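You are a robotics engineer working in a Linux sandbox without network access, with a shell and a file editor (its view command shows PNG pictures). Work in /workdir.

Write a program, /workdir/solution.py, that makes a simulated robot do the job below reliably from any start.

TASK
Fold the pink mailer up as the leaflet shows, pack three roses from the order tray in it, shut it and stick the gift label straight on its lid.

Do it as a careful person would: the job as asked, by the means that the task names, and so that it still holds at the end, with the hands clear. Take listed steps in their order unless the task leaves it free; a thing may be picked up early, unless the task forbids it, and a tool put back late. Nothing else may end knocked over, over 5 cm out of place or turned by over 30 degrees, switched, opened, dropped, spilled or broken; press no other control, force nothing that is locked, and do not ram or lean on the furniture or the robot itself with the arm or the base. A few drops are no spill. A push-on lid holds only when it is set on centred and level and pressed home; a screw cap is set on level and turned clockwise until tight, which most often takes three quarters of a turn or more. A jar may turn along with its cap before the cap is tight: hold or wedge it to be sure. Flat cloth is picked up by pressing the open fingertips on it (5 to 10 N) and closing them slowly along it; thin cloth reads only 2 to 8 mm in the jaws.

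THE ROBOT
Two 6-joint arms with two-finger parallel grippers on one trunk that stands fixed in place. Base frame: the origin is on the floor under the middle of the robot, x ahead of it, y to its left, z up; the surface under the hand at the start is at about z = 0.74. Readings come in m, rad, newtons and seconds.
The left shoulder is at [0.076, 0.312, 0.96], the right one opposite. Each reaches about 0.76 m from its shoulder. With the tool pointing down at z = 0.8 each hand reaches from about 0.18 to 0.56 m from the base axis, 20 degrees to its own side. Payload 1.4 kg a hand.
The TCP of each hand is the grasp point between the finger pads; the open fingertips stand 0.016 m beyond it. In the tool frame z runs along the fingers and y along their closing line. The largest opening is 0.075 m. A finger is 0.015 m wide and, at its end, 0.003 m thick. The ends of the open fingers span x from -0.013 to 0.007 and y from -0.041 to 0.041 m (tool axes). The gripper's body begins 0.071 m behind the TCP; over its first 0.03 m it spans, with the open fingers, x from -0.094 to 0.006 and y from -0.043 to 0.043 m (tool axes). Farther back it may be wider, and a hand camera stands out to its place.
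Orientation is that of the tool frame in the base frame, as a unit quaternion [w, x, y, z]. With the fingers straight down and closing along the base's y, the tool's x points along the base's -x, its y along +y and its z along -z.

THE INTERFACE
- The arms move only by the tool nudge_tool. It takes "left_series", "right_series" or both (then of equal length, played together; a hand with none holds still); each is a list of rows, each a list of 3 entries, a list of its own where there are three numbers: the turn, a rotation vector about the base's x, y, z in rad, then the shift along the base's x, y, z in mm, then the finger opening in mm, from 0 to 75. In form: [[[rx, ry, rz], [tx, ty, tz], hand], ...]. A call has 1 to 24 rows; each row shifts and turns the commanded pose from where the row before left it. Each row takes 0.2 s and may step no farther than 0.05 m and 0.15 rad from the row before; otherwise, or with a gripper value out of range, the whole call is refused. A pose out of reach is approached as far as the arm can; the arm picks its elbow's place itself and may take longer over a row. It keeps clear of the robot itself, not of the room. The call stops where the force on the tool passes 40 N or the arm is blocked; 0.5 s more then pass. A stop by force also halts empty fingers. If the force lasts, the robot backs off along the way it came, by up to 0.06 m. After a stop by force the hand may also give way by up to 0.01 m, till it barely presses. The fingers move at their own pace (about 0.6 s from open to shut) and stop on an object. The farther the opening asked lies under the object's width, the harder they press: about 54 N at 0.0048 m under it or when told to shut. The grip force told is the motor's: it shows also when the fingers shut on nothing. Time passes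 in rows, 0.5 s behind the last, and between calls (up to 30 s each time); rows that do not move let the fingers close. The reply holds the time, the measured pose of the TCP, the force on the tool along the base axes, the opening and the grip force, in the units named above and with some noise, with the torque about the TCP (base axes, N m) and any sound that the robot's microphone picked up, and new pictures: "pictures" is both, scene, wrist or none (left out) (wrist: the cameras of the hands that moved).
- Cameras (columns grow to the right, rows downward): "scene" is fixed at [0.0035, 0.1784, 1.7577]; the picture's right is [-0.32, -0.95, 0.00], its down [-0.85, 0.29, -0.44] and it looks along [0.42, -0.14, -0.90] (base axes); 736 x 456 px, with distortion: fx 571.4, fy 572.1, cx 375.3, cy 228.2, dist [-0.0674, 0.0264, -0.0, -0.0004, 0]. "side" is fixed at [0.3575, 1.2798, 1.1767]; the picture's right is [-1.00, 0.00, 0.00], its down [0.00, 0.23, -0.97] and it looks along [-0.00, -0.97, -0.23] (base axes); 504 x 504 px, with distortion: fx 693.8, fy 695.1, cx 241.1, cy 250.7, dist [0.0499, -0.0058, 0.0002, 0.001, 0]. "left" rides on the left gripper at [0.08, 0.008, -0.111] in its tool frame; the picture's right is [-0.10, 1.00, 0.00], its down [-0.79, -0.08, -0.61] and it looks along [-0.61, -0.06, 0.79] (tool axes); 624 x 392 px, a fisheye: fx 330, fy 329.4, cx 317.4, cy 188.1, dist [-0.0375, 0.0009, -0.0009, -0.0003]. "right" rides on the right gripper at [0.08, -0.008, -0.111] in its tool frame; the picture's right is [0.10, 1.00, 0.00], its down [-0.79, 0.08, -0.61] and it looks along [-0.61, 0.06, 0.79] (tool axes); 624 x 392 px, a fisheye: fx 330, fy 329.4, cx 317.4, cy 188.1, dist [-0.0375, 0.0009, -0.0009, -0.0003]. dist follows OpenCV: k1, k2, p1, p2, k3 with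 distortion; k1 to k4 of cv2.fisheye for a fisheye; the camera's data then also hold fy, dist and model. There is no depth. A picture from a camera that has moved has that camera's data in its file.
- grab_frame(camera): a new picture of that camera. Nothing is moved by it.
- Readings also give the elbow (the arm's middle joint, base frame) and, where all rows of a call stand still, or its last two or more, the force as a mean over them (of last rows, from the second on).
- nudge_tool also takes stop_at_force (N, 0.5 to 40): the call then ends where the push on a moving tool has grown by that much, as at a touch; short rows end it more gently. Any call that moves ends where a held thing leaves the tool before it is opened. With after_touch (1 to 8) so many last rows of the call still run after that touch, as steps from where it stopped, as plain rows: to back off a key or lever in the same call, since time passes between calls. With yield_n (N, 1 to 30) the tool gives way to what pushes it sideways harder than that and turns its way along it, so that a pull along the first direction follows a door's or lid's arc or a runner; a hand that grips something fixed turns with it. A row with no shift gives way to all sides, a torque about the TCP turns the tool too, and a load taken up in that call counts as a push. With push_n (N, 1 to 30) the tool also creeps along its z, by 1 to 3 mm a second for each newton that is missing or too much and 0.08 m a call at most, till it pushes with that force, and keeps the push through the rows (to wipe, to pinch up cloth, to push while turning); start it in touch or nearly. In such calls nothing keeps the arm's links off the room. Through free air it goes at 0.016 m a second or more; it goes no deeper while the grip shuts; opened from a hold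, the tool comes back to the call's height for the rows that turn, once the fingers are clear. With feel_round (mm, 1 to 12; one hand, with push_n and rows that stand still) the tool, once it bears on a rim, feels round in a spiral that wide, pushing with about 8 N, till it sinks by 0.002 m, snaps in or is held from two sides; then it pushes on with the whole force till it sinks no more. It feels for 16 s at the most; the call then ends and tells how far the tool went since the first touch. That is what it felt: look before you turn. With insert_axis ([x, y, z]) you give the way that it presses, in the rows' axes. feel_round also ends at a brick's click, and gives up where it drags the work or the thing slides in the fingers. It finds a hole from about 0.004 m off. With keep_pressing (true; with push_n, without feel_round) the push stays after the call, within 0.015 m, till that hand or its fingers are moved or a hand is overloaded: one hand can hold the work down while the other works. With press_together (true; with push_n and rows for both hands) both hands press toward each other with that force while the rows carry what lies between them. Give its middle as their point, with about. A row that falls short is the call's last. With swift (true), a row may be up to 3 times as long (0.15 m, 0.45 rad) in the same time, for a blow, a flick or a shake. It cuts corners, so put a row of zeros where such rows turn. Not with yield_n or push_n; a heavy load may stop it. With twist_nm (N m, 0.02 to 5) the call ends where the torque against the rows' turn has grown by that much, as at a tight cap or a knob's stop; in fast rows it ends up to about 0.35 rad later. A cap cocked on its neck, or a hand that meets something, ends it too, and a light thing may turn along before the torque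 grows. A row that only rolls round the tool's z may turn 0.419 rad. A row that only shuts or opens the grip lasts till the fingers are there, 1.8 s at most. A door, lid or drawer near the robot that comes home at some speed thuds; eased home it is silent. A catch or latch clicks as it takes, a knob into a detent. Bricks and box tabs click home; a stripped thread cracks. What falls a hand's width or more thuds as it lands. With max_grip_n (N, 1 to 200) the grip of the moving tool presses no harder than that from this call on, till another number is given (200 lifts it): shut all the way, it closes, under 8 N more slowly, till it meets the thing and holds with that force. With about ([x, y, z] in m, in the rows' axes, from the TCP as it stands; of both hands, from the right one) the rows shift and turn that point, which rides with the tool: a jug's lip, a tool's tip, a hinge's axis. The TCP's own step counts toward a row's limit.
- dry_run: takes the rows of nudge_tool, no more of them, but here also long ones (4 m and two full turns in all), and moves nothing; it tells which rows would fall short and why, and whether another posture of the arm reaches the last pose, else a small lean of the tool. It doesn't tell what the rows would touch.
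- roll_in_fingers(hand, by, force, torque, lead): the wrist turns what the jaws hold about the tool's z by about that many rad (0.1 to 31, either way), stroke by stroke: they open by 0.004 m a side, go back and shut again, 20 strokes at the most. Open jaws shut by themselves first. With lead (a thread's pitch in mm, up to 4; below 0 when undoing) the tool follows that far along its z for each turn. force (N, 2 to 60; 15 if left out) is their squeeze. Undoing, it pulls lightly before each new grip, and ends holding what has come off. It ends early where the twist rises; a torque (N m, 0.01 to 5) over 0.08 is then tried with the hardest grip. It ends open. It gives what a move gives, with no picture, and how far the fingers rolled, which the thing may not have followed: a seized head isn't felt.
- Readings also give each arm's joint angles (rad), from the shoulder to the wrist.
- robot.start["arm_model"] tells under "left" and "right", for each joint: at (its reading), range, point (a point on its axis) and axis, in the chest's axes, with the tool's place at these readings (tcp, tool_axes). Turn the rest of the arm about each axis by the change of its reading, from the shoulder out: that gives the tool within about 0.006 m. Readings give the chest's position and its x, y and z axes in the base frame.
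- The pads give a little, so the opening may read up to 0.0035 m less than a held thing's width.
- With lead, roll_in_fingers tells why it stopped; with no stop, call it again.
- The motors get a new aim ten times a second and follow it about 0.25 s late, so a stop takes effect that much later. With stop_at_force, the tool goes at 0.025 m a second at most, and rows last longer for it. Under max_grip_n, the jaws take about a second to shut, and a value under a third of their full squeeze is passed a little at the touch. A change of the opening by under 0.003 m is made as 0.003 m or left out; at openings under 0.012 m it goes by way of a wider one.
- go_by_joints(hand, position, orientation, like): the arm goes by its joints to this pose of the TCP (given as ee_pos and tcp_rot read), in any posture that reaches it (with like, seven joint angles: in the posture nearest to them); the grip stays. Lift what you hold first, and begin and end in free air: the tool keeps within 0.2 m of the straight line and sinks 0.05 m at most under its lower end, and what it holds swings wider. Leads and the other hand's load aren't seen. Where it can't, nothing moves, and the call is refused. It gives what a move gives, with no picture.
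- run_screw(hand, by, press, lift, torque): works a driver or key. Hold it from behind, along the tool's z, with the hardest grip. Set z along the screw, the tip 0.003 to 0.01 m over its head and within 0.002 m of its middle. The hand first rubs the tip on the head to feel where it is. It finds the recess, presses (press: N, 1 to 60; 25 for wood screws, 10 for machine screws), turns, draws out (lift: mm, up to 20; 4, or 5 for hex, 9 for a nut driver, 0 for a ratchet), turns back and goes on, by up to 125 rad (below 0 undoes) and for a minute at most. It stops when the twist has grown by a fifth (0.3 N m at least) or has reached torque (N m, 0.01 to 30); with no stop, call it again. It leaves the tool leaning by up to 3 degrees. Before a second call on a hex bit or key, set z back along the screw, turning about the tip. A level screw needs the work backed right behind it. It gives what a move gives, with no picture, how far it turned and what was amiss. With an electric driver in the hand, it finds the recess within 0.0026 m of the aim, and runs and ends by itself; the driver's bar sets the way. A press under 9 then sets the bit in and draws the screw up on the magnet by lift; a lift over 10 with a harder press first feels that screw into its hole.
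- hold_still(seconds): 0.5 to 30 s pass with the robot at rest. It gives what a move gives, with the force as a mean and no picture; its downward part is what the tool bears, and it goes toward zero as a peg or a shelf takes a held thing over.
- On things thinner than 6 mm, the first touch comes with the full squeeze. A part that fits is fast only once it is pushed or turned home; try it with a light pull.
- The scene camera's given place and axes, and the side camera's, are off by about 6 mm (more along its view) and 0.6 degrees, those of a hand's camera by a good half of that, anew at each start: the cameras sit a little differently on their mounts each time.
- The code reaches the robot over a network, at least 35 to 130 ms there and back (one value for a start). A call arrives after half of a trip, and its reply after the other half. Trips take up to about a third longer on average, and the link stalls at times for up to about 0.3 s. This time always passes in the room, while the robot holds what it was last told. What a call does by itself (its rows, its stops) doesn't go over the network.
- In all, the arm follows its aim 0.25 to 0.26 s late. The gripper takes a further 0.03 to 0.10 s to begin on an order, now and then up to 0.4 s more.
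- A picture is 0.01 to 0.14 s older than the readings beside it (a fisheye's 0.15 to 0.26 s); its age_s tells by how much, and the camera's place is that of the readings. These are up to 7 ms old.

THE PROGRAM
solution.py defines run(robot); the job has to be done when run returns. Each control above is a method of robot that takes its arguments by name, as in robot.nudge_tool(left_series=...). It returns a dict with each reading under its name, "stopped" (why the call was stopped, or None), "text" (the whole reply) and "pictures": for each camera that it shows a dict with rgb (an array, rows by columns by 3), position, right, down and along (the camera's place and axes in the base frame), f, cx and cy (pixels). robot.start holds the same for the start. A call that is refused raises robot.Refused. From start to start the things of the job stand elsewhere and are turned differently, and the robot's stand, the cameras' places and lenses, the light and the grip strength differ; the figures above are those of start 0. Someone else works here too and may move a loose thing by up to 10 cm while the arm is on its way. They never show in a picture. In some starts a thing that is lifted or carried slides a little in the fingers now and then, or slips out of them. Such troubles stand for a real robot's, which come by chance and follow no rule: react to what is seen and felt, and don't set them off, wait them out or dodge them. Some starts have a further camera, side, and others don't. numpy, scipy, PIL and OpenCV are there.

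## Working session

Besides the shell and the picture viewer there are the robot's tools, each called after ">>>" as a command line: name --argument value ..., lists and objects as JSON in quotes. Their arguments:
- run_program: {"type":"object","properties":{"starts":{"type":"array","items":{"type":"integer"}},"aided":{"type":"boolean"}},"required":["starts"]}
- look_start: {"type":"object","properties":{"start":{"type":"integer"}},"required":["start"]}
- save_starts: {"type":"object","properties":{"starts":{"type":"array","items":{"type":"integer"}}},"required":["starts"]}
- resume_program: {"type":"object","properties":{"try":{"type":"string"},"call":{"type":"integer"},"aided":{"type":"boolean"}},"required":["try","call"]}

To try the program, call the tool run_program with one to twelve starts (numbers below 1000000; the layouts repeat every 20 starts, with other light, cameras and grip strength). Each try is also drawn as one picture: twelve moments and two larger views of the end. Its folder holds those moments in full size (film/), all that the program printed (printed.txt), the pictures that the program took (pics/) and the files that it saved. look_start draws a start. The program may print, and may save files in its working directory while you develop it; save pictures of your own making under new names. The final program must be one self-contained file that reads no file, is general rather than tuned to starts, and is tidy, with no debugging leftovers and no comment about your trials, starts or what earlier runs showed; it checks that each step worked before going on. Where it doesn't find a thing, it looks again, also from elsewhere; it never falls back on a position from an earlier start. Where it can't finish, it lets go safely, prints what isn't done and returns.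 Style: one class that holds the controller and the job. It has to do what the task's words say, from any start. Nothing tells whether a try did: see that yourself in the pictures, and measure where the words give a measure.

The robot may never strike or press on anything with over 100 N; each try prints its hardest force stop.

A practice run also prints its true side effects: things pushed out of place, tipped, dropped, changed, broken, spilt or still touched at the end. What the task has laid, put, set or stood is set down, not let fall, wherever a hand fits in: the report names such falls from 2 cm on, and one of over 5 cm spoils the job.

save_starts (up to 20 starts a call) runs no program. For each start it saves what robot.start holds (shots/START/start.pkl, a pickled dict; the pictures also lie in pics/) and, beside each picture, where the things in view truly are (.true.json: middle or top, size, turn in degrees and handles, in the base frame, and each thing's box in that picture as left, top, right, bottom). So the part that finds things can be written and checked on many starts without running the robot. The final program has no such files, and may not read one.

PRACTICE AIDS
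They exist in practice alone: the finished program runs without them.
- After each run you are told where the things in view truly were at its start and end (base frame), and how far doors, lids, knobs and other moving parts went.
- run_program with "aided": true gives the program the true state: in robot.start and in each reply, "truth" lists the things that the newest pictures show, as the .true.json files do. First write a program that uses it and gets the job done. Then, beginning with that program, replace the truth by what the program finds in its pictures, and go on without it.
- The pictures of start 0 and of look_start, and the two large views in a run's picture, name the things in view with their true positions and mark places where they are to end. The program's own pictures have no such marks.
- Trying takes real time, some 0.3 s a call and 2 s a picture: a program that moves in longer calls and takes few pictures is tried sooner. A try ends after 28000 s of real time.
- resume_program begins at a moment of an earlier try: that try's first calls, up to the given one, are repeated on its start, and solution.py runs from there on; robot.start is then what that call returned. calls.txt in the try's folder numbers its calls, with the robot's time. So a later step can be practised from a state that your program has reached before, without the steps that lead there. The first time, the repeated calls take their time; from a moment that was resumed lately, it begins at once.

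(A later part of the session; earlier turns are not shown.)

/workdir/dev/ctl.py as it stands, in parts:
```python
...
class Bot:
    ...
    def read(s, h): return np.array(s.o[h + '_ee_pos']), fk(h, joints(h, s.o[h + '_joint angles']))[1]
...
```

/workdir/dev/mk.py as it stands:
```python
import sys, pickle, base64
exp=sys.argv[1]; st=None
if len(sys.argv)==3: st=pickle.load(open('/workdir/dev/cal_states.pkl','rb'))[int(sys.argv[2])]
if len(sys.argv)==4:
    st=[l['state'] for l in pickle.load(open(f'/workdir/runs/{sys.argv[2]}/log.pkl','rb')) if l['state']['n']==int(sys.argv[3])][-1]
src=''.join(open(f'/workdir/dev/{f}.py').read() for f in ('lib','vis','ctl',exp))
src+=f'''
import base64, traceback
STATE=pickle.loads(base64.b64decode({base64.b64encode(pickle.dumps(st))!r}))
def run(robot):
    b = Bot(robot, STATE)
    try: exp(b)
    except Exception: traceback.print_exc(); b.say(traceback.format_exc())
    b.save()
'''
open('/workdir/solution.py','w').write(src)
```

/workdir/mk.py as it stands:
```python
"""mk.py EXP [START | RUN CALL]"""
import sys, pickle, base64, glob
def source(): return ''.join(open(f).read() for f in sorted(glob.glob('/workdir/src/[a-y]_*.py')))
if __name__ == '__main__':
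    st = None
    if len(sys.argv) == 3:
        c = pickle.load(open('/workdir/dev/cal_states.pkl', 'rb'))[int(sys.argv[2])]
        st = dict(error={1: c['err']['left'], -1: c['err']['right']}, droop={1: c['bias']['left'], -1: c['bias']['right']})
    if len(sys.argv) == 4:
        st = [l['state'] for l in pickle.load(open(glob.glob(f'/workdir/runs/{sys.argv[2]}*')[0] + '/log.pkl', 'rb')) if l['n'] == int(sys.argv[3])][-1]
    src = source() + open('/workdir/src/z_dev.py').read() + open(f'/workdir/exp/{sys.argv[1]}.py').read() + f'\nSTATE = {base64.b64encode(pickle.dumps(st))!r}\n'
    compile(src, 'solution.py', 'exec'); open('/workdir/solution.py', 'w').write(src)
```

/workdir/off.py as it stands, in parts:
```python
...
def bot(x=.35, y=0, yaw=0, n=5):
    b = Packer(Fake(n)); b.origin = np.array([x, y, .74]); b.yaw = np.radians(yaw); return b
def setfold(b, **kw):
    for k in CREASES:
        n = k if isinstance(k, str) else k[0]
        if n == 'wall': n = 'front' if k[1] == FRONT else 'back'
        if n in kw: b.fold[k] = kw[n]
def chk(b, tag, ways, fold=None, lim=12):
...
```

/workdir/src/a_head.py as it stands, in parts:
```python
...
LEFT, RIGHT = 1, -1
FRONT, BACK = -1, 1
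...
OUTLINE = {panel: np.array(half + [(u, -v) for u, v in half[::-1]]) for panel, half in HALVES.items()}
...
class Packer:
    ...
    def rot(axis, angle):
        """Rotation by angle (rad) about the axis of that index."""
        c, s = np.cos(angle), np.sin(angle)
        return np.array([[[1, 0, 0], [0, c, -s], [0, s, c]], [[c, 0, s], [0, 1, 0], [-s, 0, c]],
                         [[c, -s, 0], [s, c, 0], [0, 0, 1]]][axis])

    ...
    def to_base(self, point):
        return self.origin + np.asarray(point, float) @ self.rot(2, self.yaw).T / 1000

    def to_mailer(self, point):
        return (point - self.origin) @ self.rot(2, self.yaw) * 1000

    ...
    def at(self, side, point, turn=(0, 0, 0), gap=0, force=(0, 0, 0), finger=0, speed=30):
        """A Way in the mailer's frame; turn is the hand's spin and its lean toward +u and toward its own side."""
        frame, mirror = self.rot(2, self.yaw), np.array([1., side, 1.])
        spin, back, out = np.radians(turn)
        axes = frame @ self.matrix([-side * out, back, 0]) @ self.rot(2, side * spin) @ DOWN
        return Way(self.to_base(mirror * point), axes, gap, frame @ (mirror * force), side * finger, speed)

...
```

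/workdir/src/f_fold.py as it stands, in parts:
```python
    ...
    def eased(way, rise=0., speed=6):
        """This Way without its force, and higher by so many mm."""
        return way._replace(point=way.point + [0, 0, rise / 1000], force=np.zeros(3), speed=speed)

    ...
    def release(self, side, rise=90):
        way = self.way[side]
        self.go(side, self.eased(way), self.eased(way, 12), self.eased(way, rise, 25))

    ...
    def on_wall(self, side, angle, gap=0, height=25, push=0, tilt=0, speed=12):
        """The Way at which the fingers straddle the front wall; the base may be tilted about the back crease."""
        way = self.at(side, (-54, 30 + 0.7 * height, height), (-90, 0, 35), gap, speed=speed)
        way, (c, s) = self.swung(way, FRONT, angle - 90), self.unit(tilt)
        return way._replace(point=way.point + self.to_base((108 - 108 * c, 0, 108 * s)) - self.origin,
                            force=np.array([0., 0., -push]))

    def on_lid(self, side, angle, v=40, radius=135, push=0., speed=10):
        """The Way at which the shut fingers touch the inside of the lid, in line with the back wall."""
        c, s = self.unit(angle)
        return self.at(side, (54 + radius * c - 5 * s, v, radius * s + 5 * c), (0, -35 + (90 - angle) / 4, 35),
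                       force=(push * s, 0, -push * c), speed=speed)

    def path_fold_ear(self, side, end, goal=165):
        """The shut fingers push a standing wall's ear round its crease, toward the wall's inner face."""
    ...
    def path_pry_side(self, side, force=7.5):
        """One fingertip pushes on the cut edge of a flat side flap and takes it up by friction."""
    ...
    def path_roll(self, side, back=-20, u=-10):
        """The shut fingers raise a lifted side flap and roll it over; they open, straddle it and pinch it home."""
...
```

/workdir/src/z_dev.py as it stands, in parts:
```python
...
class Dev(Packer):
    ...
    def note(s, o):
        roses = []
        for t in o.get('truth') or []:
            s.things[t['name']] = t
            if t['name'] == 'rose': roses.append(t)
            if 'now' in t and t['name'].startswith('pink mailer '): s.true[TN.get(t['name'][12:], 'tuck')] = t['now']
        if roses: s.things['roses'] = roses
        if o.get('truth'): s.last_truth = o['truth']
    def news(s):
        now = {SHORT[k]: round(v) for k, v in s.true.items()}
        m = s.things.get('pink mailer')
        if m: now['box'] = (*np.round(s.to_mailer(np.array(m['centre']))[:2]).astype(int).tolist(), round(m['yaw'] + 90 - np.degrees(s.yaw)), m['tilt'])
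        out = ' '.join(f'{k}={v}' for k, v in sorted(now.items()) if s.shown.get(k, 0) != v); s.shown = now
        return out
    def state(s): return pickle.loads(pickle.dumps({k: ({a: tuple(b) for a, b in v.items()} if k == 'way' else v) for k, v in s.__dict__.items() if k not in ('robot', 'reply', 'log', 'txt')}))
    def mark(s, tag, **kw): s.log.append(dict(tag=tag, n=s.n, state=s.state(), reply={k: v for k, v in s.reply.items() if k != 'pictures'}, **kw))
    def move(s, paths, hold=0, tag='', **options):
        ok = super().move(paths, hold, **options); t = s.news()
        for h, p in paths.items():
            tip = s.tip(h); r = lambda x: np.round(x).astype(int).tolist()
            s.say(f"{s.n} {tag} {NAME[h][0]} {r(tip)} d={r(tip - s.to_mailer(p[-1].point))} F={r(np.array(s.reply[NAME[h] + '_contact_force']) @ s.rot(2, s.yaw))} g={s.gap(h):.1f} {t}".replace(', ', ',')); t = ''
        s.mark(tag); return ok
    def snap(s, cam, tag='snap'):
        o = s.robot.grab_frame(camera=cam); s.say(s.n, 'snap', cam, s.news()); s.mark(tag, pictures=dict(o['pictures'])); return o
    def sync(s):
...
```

```bash
cd /workdir && python3 - <<'EOF'
import re
p='/workdir/src/z_dev.py'; t=open(p).read()
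t=t.replace("""        if o.get('truth'): s.last_truth = o['truth']
""","""        if o.get('truth'):
            s.last_truth = o['truth']; T = {t['name'][12:]: t for t in o['truth'] if t['name'].startswith('pink mailer')}
            m = T.get('')
            if m and abs(m['tilt']) < 2:
                y = np.radians(m['yaw'] + 90); U = np.array([np.cos(y), np.sin(y), 0])
                def uz(n): p = (np.array(T[n]['pivot']) - m['centre']) * 1000; return complex(p @ U, p[2])
                if 'back wall' not in T:
                    for n in ('left back ear', 'right back ear', 'lid'):
                        if n in T: s.true['wall', BACK] = np.degrees(np.angle(uz(n) - 54))
                if 'front wall' not in T:
                    for n in ('left front ear', 'right front ear'):
                        if n in T: s.true['wall', FRONT] = np.degrees(np.angle(-np.conj(uz(n) + 54)))
                if 'lid' not in T:
                    w = np.exp(1j * np.radians(s.true.get(('wall', BACK), 0)))
                    for n in ('left lid wing', 'right lid wing', 'tuck flap'):
                        if n in T: s.true['lid'] = np.degrees(np.angle((uz(n) - 54 - 57.3 * w) / w))
""")
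open(p,'w').write(t)
EOF
cat > exp/x10.py <<'EOF'
class Exp(Dev):
    def exp(s):
        h = RIGHT; o = LEFT; W = ('wall', BACK)
        def go(h, *P, **k):
            if not s.go(h, *P, pictures='wrist', **k): raise RuntimeError
        s.release(o, 120); s.snap('side'); s.sync(); w = s.true[W]
        go(h, s.on_lid(h, w + 25, 160, 170, speed=25), s.on_lid(h, w + 25, speed=25), *[s.on_lid(h, a, push=.5) for a in np.linspace(w, w - 62, 7)], tag='tip'); s.snap('side')
        t = s.things['pink mailer']['tilt']
        go(o, s.on_wall(o, t, 60, 110, tilt=t, speed=30), s.on_wall(o, t, 60, 80, tilt=t, speed=25), s.on_wall(o, t, 60, tilt=t), tag='straddle')
        go(o, s.on_wall(o, t, tilt=t), hold=4, tag='grip'); s.snap('side')
        go(h, s.on_lid(h, w - 50), s.on_lid(h, w - 35, 160, 170, speed=25), s.at(h, (100, 200, 150), (0, 0, 40)), tag='away')
        go(o, *[s.on_wall(o, t + (90 - t) * x, push=3 + 7 * (x == 1), tilt=t * (1 - x)) for x in np.linspace(.1, 1, 10)], tag='down'); s.snap('side')
EOF
python3 mk.py x10 029 24
```

```text
(no output)
```

>>> resume_program --try "029_start5" --call 24 --aided true

```text
start 5: the program ran to its end; ended at 101 s after 11 calls; force stops 0; side effects: gift mailer front is still touched; picture: runs/030_start5/film.png
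truly, at the start (base frame, m): pink mailer middle [0.375, -0.074, 0.741], turned -93.0 degrees; rose middle [0.431, 0.299, 0.769], turned -173.0 degrees; pink mailer inside top [0.379, -0.075, 0.743], turned -93.0 degrees; rose middle [0.396, 0.232, 0.769], turned 117.0 degrees; rose middle [0.507, 0.288, 0.769], turned -103.0 degrees; gift label middle [0.42, -0.405, 0.815], turned -66.0 degrees; pink mailer front wall middle [0.293, -0.07, 0.741], turned to -0.0 degrees (shut 90.0, open 0.0); pink mailer right front ear middle [0.288, -0.178, 0.741], turned to -0.0 degrees (shut 90.0, open 0.0); pink mailer right outer wall middle [0.369, -0.191, 0.741], turned to 0.0 degrees (shut 90.0, open 0.0); pink mailer right wall top middle [0.367, -0.223, 0.741], turned to -0.0 degrees (shut 90.0, open 0.0); pink mailer right inner wall middle [0.365, -0.254, 0.741], turned to -0.0 degrees (shut 90.0, open 0.0); pink mailer back wall middle [0.458, -0.079, 0.741], turned to -0.0 degrees (shut 90.0, open 0.0); pink mailer right back ear middle [0.45, -0.187, 0.741], turned to 0.0 degrees (shut 90.0, open 0.0); pink mailer left front ear middle [0.3, 0.038, 0.741], turned to -0.0 degrees (shut 90.0, open 0.0); pink mailer left outer wall middle [0.381, 0.043, 0.741], turned to 0.0 degrees (shut 90.0, open 0.0); pink mailer left wall top middle [0.383, 0.074, 0.741], turned to -0.0 degrees (shut 90.0, open 0.0)
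truly, at the end (base frame, m): pink mailer middle [0.37, -0.073, 0.741], turned -93.0 degrees; rose middle [0.431, 0.299, 0.769], turned -173.0 degrees; pink mailer inside top [0.374, -0.073, 0.743], turned -93.0 degrees; rose middle [0.396, 0.232, 0.769], turned 117.0 degrees; rose middle [0.507, 0.288, 0.769], turned -103.0 degrees; gift label middle [0.42, -0.405, 0.815], turned -66.0 degrees; pink mailer left front ear middle [0.323, 0.039, 0.769], turned to 1.3 degrees (shut 90.0, open 0.0); pink mailer front wall middle [0.316, -0.07, 0.77], turned to 90.5 degrees (shut 90.0, open 0.0); pink mailer left outer wall middle [0.376, 0.044, 0.742], turned to 0.1 degrees (shut 90.0, open 0.0); pink mailer left wall top middle [0.378, 0.076, 0.742], turned to -0.3 degrees (shut 90.0, open 0.0); pink mailer left back ear middle [0.44, 0.032, 0.767], turned to -7.7 degrees (shut 90.0, open 0.0); pink mailer right lid wing middle [0.449, -0.175, 0.847], turned to 0.1 degrees (shut 90.0, open 0.0); pink mailer back wall middle [0.432, -0.076, 0.769], turned to 73.8 degrees (shut 90.0, open 0.0); pink mailer left inner wall middle [0.38, 0.107, 0.742], turned to 0.3 degrees (shut 90.0, open 0.0); label feeder middle [0.461, -0.387, 0.777], turned -66.0 degrees; pink mailer left lid wing middle [0.46, 0.02, 0.847], turned to -0.0 degrees (shut 90.0, open 0.0)
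truly, parts that move: pink mailer front wall turns from 90 (shut) to 0 (open) degrees: -0 at the start, -0 to 90.5 on the way, 90.5 at the end; pink mailer right front ear turns from 90 (shut) to 0 (open) degrees: -0 at the start, -0 to -0 on the way, 0 at the end; pink mailer right outer wall turns from 90 (shut) to 0 (open) degrees: 0 at the start, 0 to 0.2 on the way, 0.2 at the end; pink mailer right wall top turns from 90 (shut) to 0 (open) degrees: -0 at the start, -0 to 1.1 on the way, 1.1 at the end; pink mailer right inner wall turns from 90 (shut) to 0 (open) degrees: -0 at the start, -0 to 1.1 on the way, 1.1 at the end; pink mailer back wall turns from 90 (shut) to 0 (open) degrees: -0 at the start, -0 to 149.3 on the way, 73.8 at the end; pink mailer right back ear turns from 90 (shut) to 0 (open) degrees: 0 at the start, -31.3 to 0 on the way, 0 at the end; pink mailer left front ear turns from 90 (shut) to 0 (open) degrees: -0 at the start, -0 to 1.4 on the way, 1.3 at the end
```

```bash
cd /workdir && ./lg && C=2 S=1 ./mo side 4
```

```text
/workdir/runs/030_start5
25  l [11,173,119] d=[1,3,-4] F=[0,0,-2] g=0.0 bw=85
26 snap side 
28 tip r [177,-41,55] d=[1,-1,-2] F=[-6,0,1] g=0.0 box=(41,0,-2,74) bw=74 l=1 rbe=0
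29 snap side 
30 straddle l [14,51,125] d=[-4,3,-3] F=[-3,4,-1] g=60.0 
31 grip l [15,50,126] d=[-3,2,-2] F=[-2,3,0] g=2.0 box=(37,0,1,74) l=0
32 snap side 
33 away r [102,-201,149] d=[2,-1,-1] F=[-7,2,-2] g=0.0 riw=1 rwt=1
34 down l [-60,52,20] d=[-6,4,-5] F=[-3,3,11] g=2.0 box=(-5,1,0,0) fw=90 l=1 lbe=-8
35 snap side 
```

View /workdir/tmp/a.png

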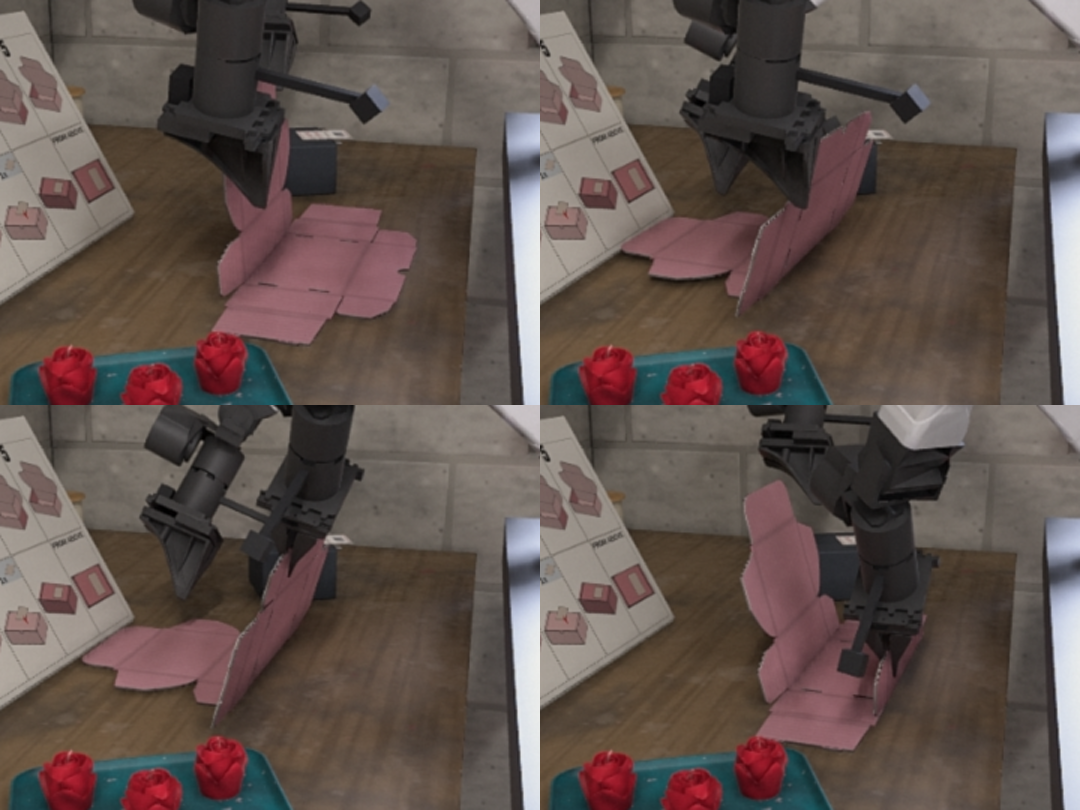

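```bash
cd /workdir && cat > exp/x10.py <<'EOF'
class Exp(Dev):
    def exp(s):
        h = RIGHT; o = LEFT; W = ('wall', BACK)
        def go(h, *P, **k):
            if not s.go(h, *P, pictures='wrist', **k): raise RuntimeError
        s.release(o, 120); go(o, s.at(o, (0, 230, 220))); s.sync(); w = s.true[W]
        go(h, s.on_lid(h, w + 25, 160, 170, speed=25), s.on_lid(h, w + 25, speed=25))
        for a in np.linspace(w - 10, w - 60, 5): go(h, s.on_lid(h, a, push=.5), tag='tip%d' % a)
        s.snap('side')
        t = s.things['pink mailer']['tilt']
        go(o, s.on_wall(o, t, 60, 110, tilt=t, speed=30), s.on_wall(o, t, 60, 80, tilt=t, speed=25), s.on_wall(o, t, 60, tilt=t), tag='straddle')
        go(o, s.on_wall(o, t, tilt=t), hold=4, tag='grip'); s.snap('side')
        go(h, s.on_lid(h, w - 50), s.on_lid(h, w - 35, 160, 170, speed=25), s.at(h, (100, 200, 150), (0, 0, 40)), tag='away')
        go(o, *[s.on_wall(o, t + (90 - t) * x, push=3 + 7 * (x == 1), tilt=t * (1 - x)) for x in np.linspace(.1, 1, 10)], tag='down'); s.snap('side')
EOF
python3 mk.py x10 029 24
```

```text
(no output)
```

>>> resume_program --try "029_start5" --call 24 --aided true

```text
start 5: the program ran to its end; ended at 107 s after 16 calls; force stops 0; side effects: gift mailer front is still touched; picture: runs/031_start5/film.png
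truly, at the start (base frame, m): pink mailer middle [0.375, -0.074, 0.741], turned -93.0 degrees; rose middle [0.431, 0.299, 0.769], turned -173.0 degrees; pink mailer inside top [0.379, -0.075, 0.743], turned -93.0 degrees; rose middle [0.396, 0.232, 0.769], turned 117.0 degrees; rose middle [0.507, 0.288, 0.769], turned -103.0 degrees; gift label middle [0.42, -0.405, 0.815], turned -66.0 degrees; pink mailer front wall middle [0.293, -0.07, 0.741], turned to -0.0 degrees (shut 90.0, open 0.0); pink mailer right front ear middle [0.288, -0.178, 0.741], turned to -0.0 degrees (shut 90.0, open 0.0); pink mailer right outer wall middle [0.369, -0.191, 0.741], turned to 0.0 degrees (shut 90.0, open 0.0); pink mailer right wall top middle [0.367, -0.223, 0.741], turned to -0.0 degrees (shut 90.0, open 0.0); pink mailer right inner wall middle [0.365, -0.254, 0.741], turned to -0.0 degrees (shut 90.0, open 0.0); pink mailer back wall middle [0.458, -0.079, 0.741], turned to -0.0 degrees (shut 90.0, open 0.0); pink mailer right back ear middle [0.45, -0.187, 0.741], turned to 0.0 degrees (shut 90.0, open 0.0); pink mailer left front ear middle [0.3, 0.038, 0.741], turned to -0.0 degrees (shut 90.0, open 0.0); pink mailer left outer wall middle [0.381, 0.043, 0.741], turned to 0.0 degrees (shut 90.0, open 0.0); pink mailer left wall top middle [0.383, 0.074, 0.741], turned to -0.0 degrees (shut 90.0, open 0.0)
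truly, at the end (base frame, m): pink mailer middle [0.372, -0.074, 0.741], turned -93.0 degrees; rose middle [0.431, 0.299, 0.769], turned -173.0 degrees; pink mailer inside top [0.376, -0.074, 0.743], turned -93.0 degrees; rose middle [0.396, 0.232, 0.769], turned 117.0 degrees; rose middle [0.507, 0.288, 0.769], turned -103.0 degrees; gift label middle [0.42, -0.405, 0.815], turned -66.0 degrees; pink mailer left front ear middle [0.324, 0.037, 0.769], turned to 1.3 degrees (shut 90.0, open 0.0); pink mailer front wall middle [0.319, -0.071, 0.77], turned to 90.1 degrees (shut 90.0, open 0.0); pink mailer left outer wall middle [0.378, 0.043, 0.742], turned to 0.0 degrees (shut 90.0, open 0.0); pink mailer left wall top middle [0.38, 0.075, 0.742], turned to -0.3 degrees (shut 90.0, open 0.0); pink mailer left back ear middle [0.442, 0.031, 0.767], turned to -7.7 degrees (shut 90.0, open 0.0); pink mailer right lid wing middle [0.452, -0.176, 0.847], turned to 0.1 degrees (shut 90.0, open 0.0); pink mailer back wall middle [0.434, -0.077, 0.769], turned to 73.9 degrees (shut 90.0, open 0.0); pink mailer left inner wall middle [0.381, 0.106, 0.742], turned to 0.3 degrees (shut 90.0, open 0.0); label feeder middle [0.461, -0.387, 0.777], turned -66.0 degrees; pink mailer left lid wing middle [0.461, 0.02, 0.847], turned to -0.0 degrees (shut 90.0, open 0.0)
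truly, parts that move: pink mailer front wall turns from 90 (shut) to 0 (open) degrees: -0 at the start, -0 to 90.1 on the way, 90.1 at the end; pink mailer right front ear turns from 90 (shut) to 0 (open) degrees: -0 at the start, -0 to -0 on the way, 0 at the end; pink mailer right outer wall turns from 90 (shut) to 0 (open) degrees: 0 at the start, 0 to 0.2 on the way, 0.1 at the end; pink mailer right wall top turns from 90 (shut) to 0 (open) degrees: -0 at the start, -0 to 1.3 on the way, 1.1 at the end; pink mailer right inner wall turns from 90 (shut) to 0 (open) degrees: -0 at the start, -0 to 1.3 on the way, 1.1 at the end; pink mailer back wall turns from 90 (shut) to 0 (open) degrees: -0 at the start, -0 to 85.1 on the way, 73.9 at the end; pink mailer right back ear turns from 90 (shut) to 0 (open) degrees: 0 at the start, -4.8 to 0 on the way, -0.1 at the end; pink mailer left front ear turns from 90 (shut) to 0 (open) degrees: -0 at the start, -0 to 1.4 on the way, 1.3 at the end
```

```bash
cd /workdir && ./lg
```

```text
/workdir/runs/031_start5
25  l [11,173,119] d=[1,3,-4] F=[0,0,-2] g=0.0 bw=85
26  l [2,230,219] d=[2,0,-1] F=[-6,2,-3] g=0.0 riw=1 rwt=1
27  r [0,-42,121] d=[-3,-2,-4] F=[-3,-2,0] g=0.0 box=(0,0,0,0)
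28 tip75 r [87,-40,131] d=[4,0,-1] F=[-5,-1,0] g=0.0 bw=73 l=1
29 tip62 r [115,-41,122] d=[4,-1,0] F=[-4,0,1] g=0.0 box=(2,0,0,12) bw=72 l=0 lbe=-10
30 tip50 r [140,-40,107] d=[3,0,1] F=[-5,0,-1] g=0.0 box=(7,0,0,24) lbe=-9
31 tip37 r [162,-43,86] d=[4,-3,-1] F=[-6,1,2] g=0.0 box=(13,0,0,36) lbe=-8 rbe=-4
32 tip25 r [176,-42,60] d=[2,-2,-2] F=[-7,-1,1] g=0.0 box=(41,0,-2,74) bw=74 l=1 rbe=0
33 snap side 
35 straddle l [14,52,125] d=[-4,4,-3] F=[-3,3,-1] g=60.0 
36 grip l [16,51,126] d=[-1,3,-2] F=[-3,3,0] g=2.0 box=(38,0,1,74) l=0
37 snap side 
38 away r [101,-202,148] d=[1,-2,-2] F=[-6,3,-2] g=0.0 
39 down l [-58,51,20] d=[-4,4,-5] F=[-3,2,10] g=2.0 box=(-3,0,0,0) fw=90
40 snap side 
```

```bash
cd /workdir && cat > exp/x11.py <<'EOF'
class Exp(Dev):
    def exp(s):
        h = RIGHT; o = LEFT; W = ('wall', BACK)
        def go(h, *P, **k):
            if not s.go(h, *P, pictures='wrist', **k): raise RuntimeError
        s.sync()
        for end in (BACK, FRONT):
            P = s.path_fold_ear(h, end)
            go(h, s.eased(P[0], 50, 30), *P[:3], tag='ear in')
            if end == BACK: s.fold[W] = 92; P = s.path_fold_ear(h, end)
            go(h, *P[3:9], tag='ear90'); go(h, *P[9:15], tag='ear160')
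            go(h, *P[15:], s.eased(P[-1], 50, 30), tag='ear out')
        s.snap('left'); s.sync()
        P = s.path_pry_side(h); go(h, *P[:2]); go(h, *P[2:-2], tag='pry'); go(h, *P[-2:], tag='free'); s.sync()
        P = s.path_roll(h, -15, -8)
        for a, b in ((0, 3), (3, 6), (6, 9), (9, 11), (11, 13), (13, 15), (15, 18), (18, 22)):
            go(h, *P[a:b], tag='roll%d' % b); s.snap('left')
EOF
python3 mk.py x11 031 40
```

```text
(no output)
```

>>> resume_program --try "031_start5" --call 40 --aided true

```text
start 5: the program ran to its end; ended at 171 s after 29 calls; force stops 0; side effects: gift mailer front is still touched; gift mailer right front ear is still touched; picture: runs/032_start5/film.png
truly, at the start (base frame, m): pink mailer middle [0.375, -0.074, 0.741], turned -93.0 degrees; rose middle [0.431, 0.299, 0.769], turned -173.0 degrees; pink mailer inside top [0.379, -0.075, 0.743], turned -93.0 degrees; rose middle [0.396, 0.232, 0.769], turned 117.0 degrees; rose middle [0.507, 0.288, 0.769], turned -103.0 degrees; gift label middle [0.42, -0.405, 0.815], turned -66.0 degrees; pink mailer front wall middle [0.293, -0.07, 0.741], turned to -0.0 degrees (shut 90.0, open 0.0); pink mailer right front ear middle [0.288, -0.178, 0.741], turned to -0.0 degrees (shut 90.0, open 0.0); pink mailer right outer wall middle [0.369, -0.191, 0.741], turned to 0.0 degrees (shut 90.0, open 0.0); pink mailer right wall top middle [0.367, -0.223, 0.741], turned to -0.0 degrees (shut 90.0, open 0.0); pink mailer right inner wall middle [0.365, -0.254, 0.741], turned to -0.0 degrees (shut 90.0, open 0.0); pink mailer back wall middle [0.458, -0.079, 0.741], turned to -0.0 degrees (shut 90.0, open 0.0); pink mailer right back ear middle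 [0.45, -0.187, 0.741], turned to 0.0 degrees (shut 90.0, open 0.0); pink mailer left front ear middle [0.3, 0.038, 0.741], turned to -0.0 degrees (shut 90.0, open 0.0); pink mailer left outer wall middle [0.381, 0.043, 0.741], turned to 0.0 degrees (shut 90.0, open 0.0); pink mailer left wall top middle [0.383, 0.074, 0.741], turned to -0.0 degrees (shut 90.0, open 0.0)
truly, at the end (base frame, m): pink mailer middle [0.373, -0.073, 0.742], turned -92.0 degrees; rose middle [0.431, 0.299, 0.769], turned -173.0 degrees; pink mailer inside top [0.377, -0.073, 0.743], turned -92.0 degrees; rose middle [0.396, 0.232, 0.769], turned 117.0 degrees; rose middle [0.507, 0.288, 0.769], turned -103.0 degrees; gift label middle [0.419, -0.407, 0.815], turned -65.0 degrees; pink mailer right front ear middle [0.34, -0.156, 0.768], turned to 89.8 degrees (shut 90.0, open 0.0); pink mailer right outer wall middle [0.369, -0.19, 0.742], turned to 0.0 degrees (shut 90.0, open 0.0); pink mailer left front ear middle [0.324, 0.038, 0.769], turned to 1.3 degrees (shut 90.0, open 0.0); pink mailer front wall middle [0.32, -0.071, 0.77], turned to 91.0 degrees (shut 90.0, open 0.0); pink mailer right wall top middle [0.368, -0.221, 0.743], turned to 23.1 degrees (shut 90.0, open 0.0); pink mailer right back ear middle [0.427, -0.181, 0.77], turned to 23.4 degrees (shut 90.0, open 0.0); pink mailer left outer wall middle [0.378, 0.044, 0.742], turned to 0.1 degrees (shut 90.0, open 0.0); pink mailer right inner wall middle [0.367, -0.25, 0.755], turned to -0.9 degrees (shut 90.0, open 0.0); pink mailer left wall top middle [0.379, 0.076, 0.742], turned to -0.3 degrees (shut 90.0, open 0.0); pink mailer back wall middle [0.44, -0.075, 0.767], turned to 63.3 degrees (shut 90.0, open 0.0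)
truly, parts that move: pink mailer front wall turns from 90 (shut) to 0 (open) degrees: -0 at the start, -0 to 91.1 on the way, 91 at the end; pink mailer right front ear turns from 90 (shut) to 0 (open) degrees: -0 at the start, -0 to 160.8 on the way, 89.8 at the end; pink mailer right outer wall turns from 90 (shut) to 0 (open) degrees: 0 at the start, 0 to 6.3 on the way, 0 at the end; pink mailer right wall top turns from 90 (shut) to 0 (open) degrees: -0 at the start, -0 to 26.2 on the way, 23.1 at the end; pink mailer right inner wall turns from 90 (shut) to 0 (open) degrees: -0 at the start, -1.3 to 14.2 on the way, -0.9 at the end; pink mailer back wall turns from 90 (shut) to 0 (open) degrees: -0 at the start, -0 to 85.1 on the way, 63.3 at the end; pink mailer right back ear turns from 90 (shut) to 0 (open) degrees: 0 at the start, -4.8 to 23.7 on the way, 23.4 at the end; pink mailer left front ear turns from 90 (shut) to 0 (open) degrees: -0 at the start, -0 to 1.4 on the way, 1.3 at the end
```

```bash
cd /workdir && ./lg && C=3 S=0.8 ./mo left 9
```

```text
/workdir/runs/032_start5
41 ear in r [85,-115,31] d=[4,1,10] F=[0,0,1] g=0.0 box=(0,0,0,0) row=1
42 ear90 r [6,-87,27] d=[-10,3,1] F=[2,-1,-3] g=0.0 box=(1,0,0,0) bw=83 l=-1 rbe=24
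43 ear160 r [58,-49,40] d=[20,2,13] F=[-2,-2,3] g=0.0 bw=78 l=0
44 ear out r [-8,-149,134] d=[4,-1,-1] F=[-1,1,-3] g=0.0 bw=76 fw=91
45 ear in r [-74,-124,27] d=[1,-7,-1] F=[1,-7,0] g=0.0 
46 ear90 r [-25,-93,24] d=[-8,-4,-4] F=[1,-4,-3] g=0.0 rbe=14 rfe=82
47 ear160 r [-35,-56,26] d=[4,-6,-2] F=[8,-3,-2] g=0.0 box=(-1,0,-1,0) rfe=161
48 ear out r [14,-149,135] d=[4,-1,-2] F=[-1,1,-2] g=0.0 box=(-1,0,0,0)
49 snap left 
50  r [-1,-217,11] d=[-1,-2,-1] F=[-1,-1,2] g=49.8 box=(0,0,1,0) bw=77 rfe=86
52 pry r [2,-133,94] d=[2,14,-5] F=[0,0,-2] g=49.8 box=(2,2,2,0) bw=65 l=-3 rbe=23 riw=-1 row=0 rwt=19
53 free r [2,-190,85] d=[2,5,-2] F=[4,0,-1] g=49.8 bw=66
54 roll3 r [-2,-212,13] d=[6,-7,9] F=[-2,-4,10] g=0.0 box=(0,0,0,0)
55 snap left 
56 roll6 r [-4,-143,86] d=[4,11,4] F=[-1,-1,-3] g=0.0 bw=65 rwt=23
57 snap left 
58 roll9 r [-8,-71,99] d=[0,4,-2] F=[-3,-3,0] g=0.0 bw=66 l=-5
59 snap left 
60 roll11 r [-15,-45,82] d=[-7,9,-4] F=[-4,-3,1] g=56.3 
61 snap left 
62 roll13 r [-17,-49,57] d=[-9,-3,-10] F=[-3,-2,0] g=56.3 bw=63
63 snap left 
64 roll15 r [-21,-71,8] d=[-13,-19,-12] F=[-1,1,3] g=56.3 bw=66
65 snap left 
66 roll18 r [-12,-76,13] d=[-4,-6,-7] F=[2,2,-2] g=30.3 bw=63
67 snap left 
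68 roll22 r [-12,-85,13] d=[-4,0,-7] F=[2,3,1] g=2.0 box=(0,-1,0,0) rfe=90
69 snap left 
```

View /workdir/tmp/a.png

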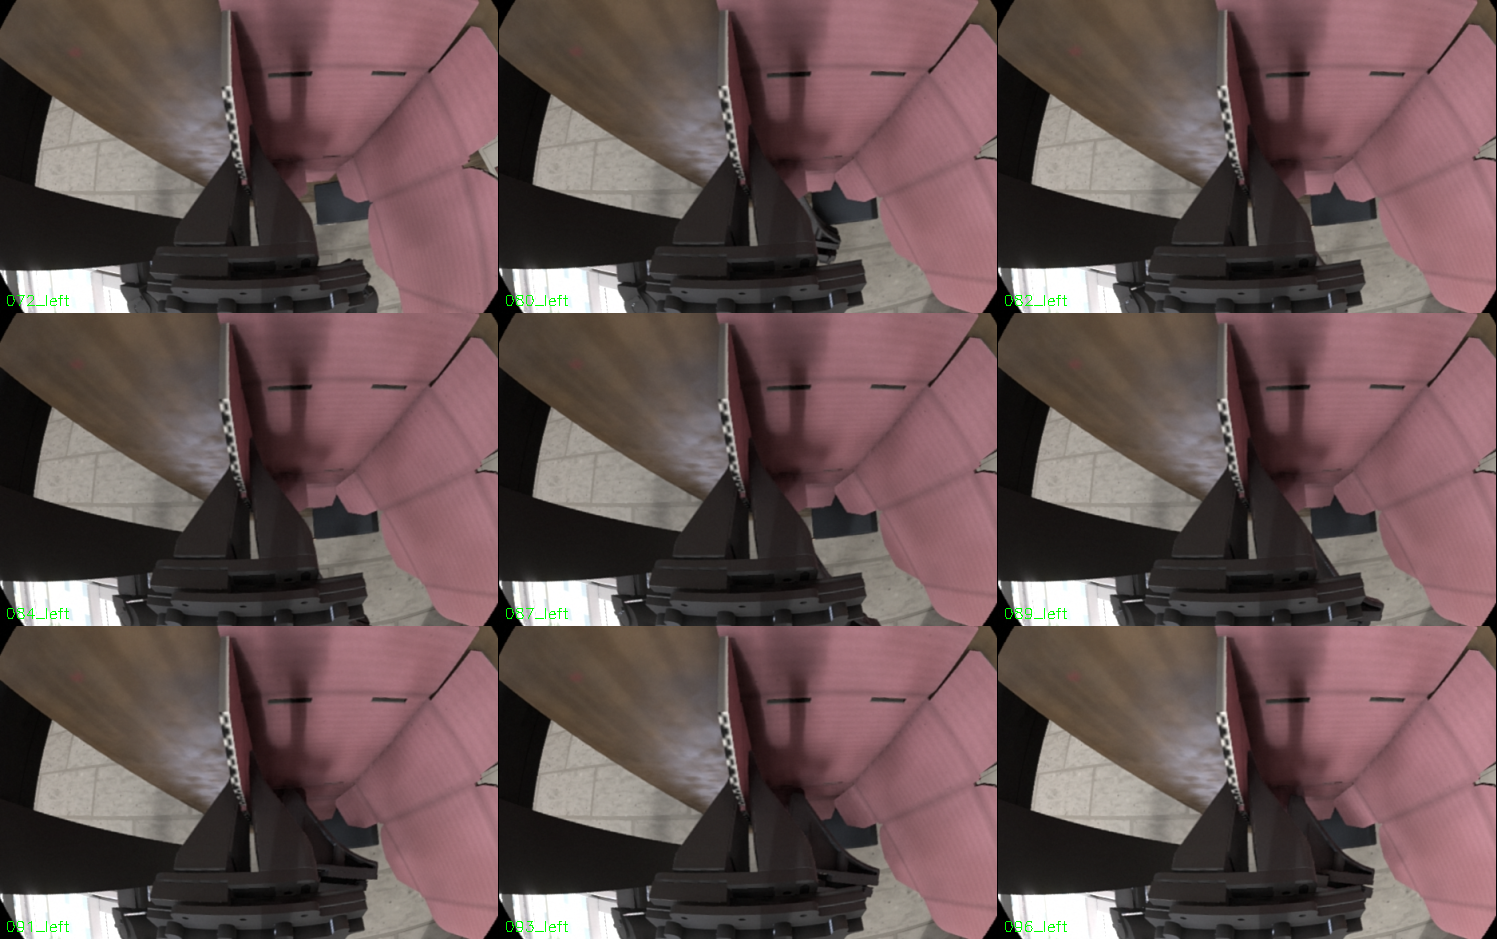

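```bash
cd /workdir && cat > tmp/t.py <<'EOF'
from off import *
b = bot(.372, .074, 3); setfold(b, front=90, back=74)
h = LEFT; hold = b.on_wall(RIGHT, 90)
P = b.path_fold_ear(h, BACK)
for i, w in enumerate([b.eased(P[0], 50)] + P[:4]): chk(b, f'ear{i} {b.to_mailer(w.point)}', {h: w})
setfold(b, back=88, ear=85)
P = b.path_fold_ear(h, BACK)
for i, w in enumerate(P[2:13]): chk(b, f'ear{i} {b.to_mailer(w.point)}', {h: w}, {('ear', BACK, h): max(0, (i - 1) * 165 / 9)})
EOF
PYTHONPATH=. python3 tmp/t.py; R=032 H=4 C=2 S=0.9 ./mo right 20
```

```text
Traceback (most recent call last):
  File "/workdir/tmp/t.py", line 1, in <module>
    from off import *
  File "/workdir/off.py", line 5, in <module>
    exec(mk.source(), globals())
    ~~~~^^^^^^^^^^^^^^^^^^^^^^^^
  File "<string>", line 10, in <module>
ModuleNotFoundError: No module named 'cv2'
```

View /workdir/tmp/a.png

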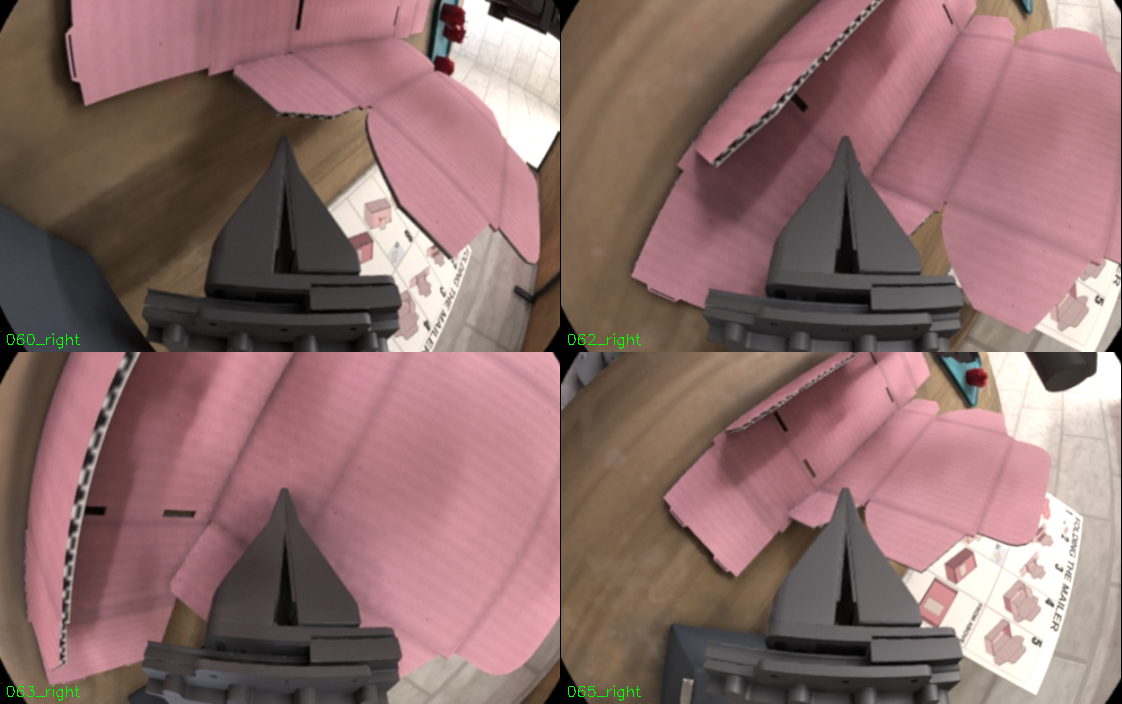

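```bash
cd /workdir && cat > py <<'EOF'
#!/bin/bash
cd /workdir; PYTHONPATH=$PYTHONPATH:/workdir python3 "$@"
EOF
chmod +x py; cat >> off.py <<'EOF'
def truth(n):
    T = {}
    for f in glob.glob(f'/workdir/shots/{n}/pics/*.true.json'):
        j = json.load(open(f)); j = j['things'] if isinstance(j, dict) else j
        for t in j: T[(t['name'], *np.round(t['centre'], 2)) if t['name'] == 'rose' else t['name']] = t
    return T
EOF
cat > tmp/t.py <<'EOF'
from off import *
print({k: {a: b for a, b in v.items() if a != 'box'} for k, v in truth(5).items() if not str(k).startswith('pink')})
im = np.full((4 * 300, 5 * 400, 3), 255, np.uint8)
for n in range(20):
    T = truth(n); m = T['pink mailer']; b = bot(*m['centre'][:2], m['yaw'] + 90)
    def P(p): p = np.atleast_2d(p); return np.int32(np.c_[n % 5 * 400 + 190 - p[:, 1] * 340, n // 5 * 300 + 320 - p[:, 0] * 340])
    for k in OUTLINE: cv2.polylines(im, [P(b.to_base(np.c_[OUTLINE[k], np.zeros(len(OUTLINE[k]))]))], True, (180, 105, 255), 1)
    for k, t in T.items():
        if str(k).startswith('pink'): continue
        if t['name'] == 'rose': cv2.circle(im, tuple(P(t['centre'])[0].tolist()), 8, (0, 0, 200), -1); continue
        s = t['size']; c = np.array([[1, 1, 0], [1, -1, 0], [-1, -1, 0], [-1, 1, 0]]) * s / 2 @ b.rot(2, np.radians(t['yaw'])).T + t['centre']
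        cv2.polylines(im, [P(c)], True, (0, 0, 0), 1)
    cv2.polylines(im, [P([[.16, .5], [.16, -.6]])], False, (200, 0, 0), 1); cv2.circle(im, tuple(P([.36, 0])[0].tolist()), 3, (200, 0, 0), -1)
    cv2.putText(im, str(n), (n % 5 * 400 + 5, n // 5 * 300 + 20), 0, .6, (0, 0, 0))
cv2.imwrite('tmp/a.png', im)
EOF
./py tmp/t.py
```

```text
{('rose', np.float64(0.43), np.float64(0.3), np.float64(0.77)): {'name': 'rose', 'centre': [0.431, 0.299, 0.769], 'size': [0.045, 0.045, 0.05], 'yaw': -173.0, 'tilt': 0, 'foot_top_z': [0.744, 0.794]}, ('rose', np.float64(0.4), np.float64(0.23), np.float64(0.77)): {'name': 'rose', 'centre': [0.396, 0.232, 0.769], 'size': [0.045, 0.045, 0.05], 'yaw': 117.0, 'tilt': 0, 'foot_top_z': [0.744, 0.794]}, ('rose', np.float64(0.51), np.float64(0.29), np.float64(0.77)): {'name': 'rose', 'centre': [0.507, 0.288, 0.769], 'size': [0.045, 0.045, 0.05], 'yaw': -103.0, 'tilt': 0, 'foot_top_z': [0.744, 0.794]}, 'gift label': {'name': 'gift label', 'centre': [0.42, -0.405, 0.815], 'size': [0.05, 0.075, 0.0], 'yaw': -66.0, 'tilt': 0, 'foot_top_z': [0.815, 0.816]}}
```

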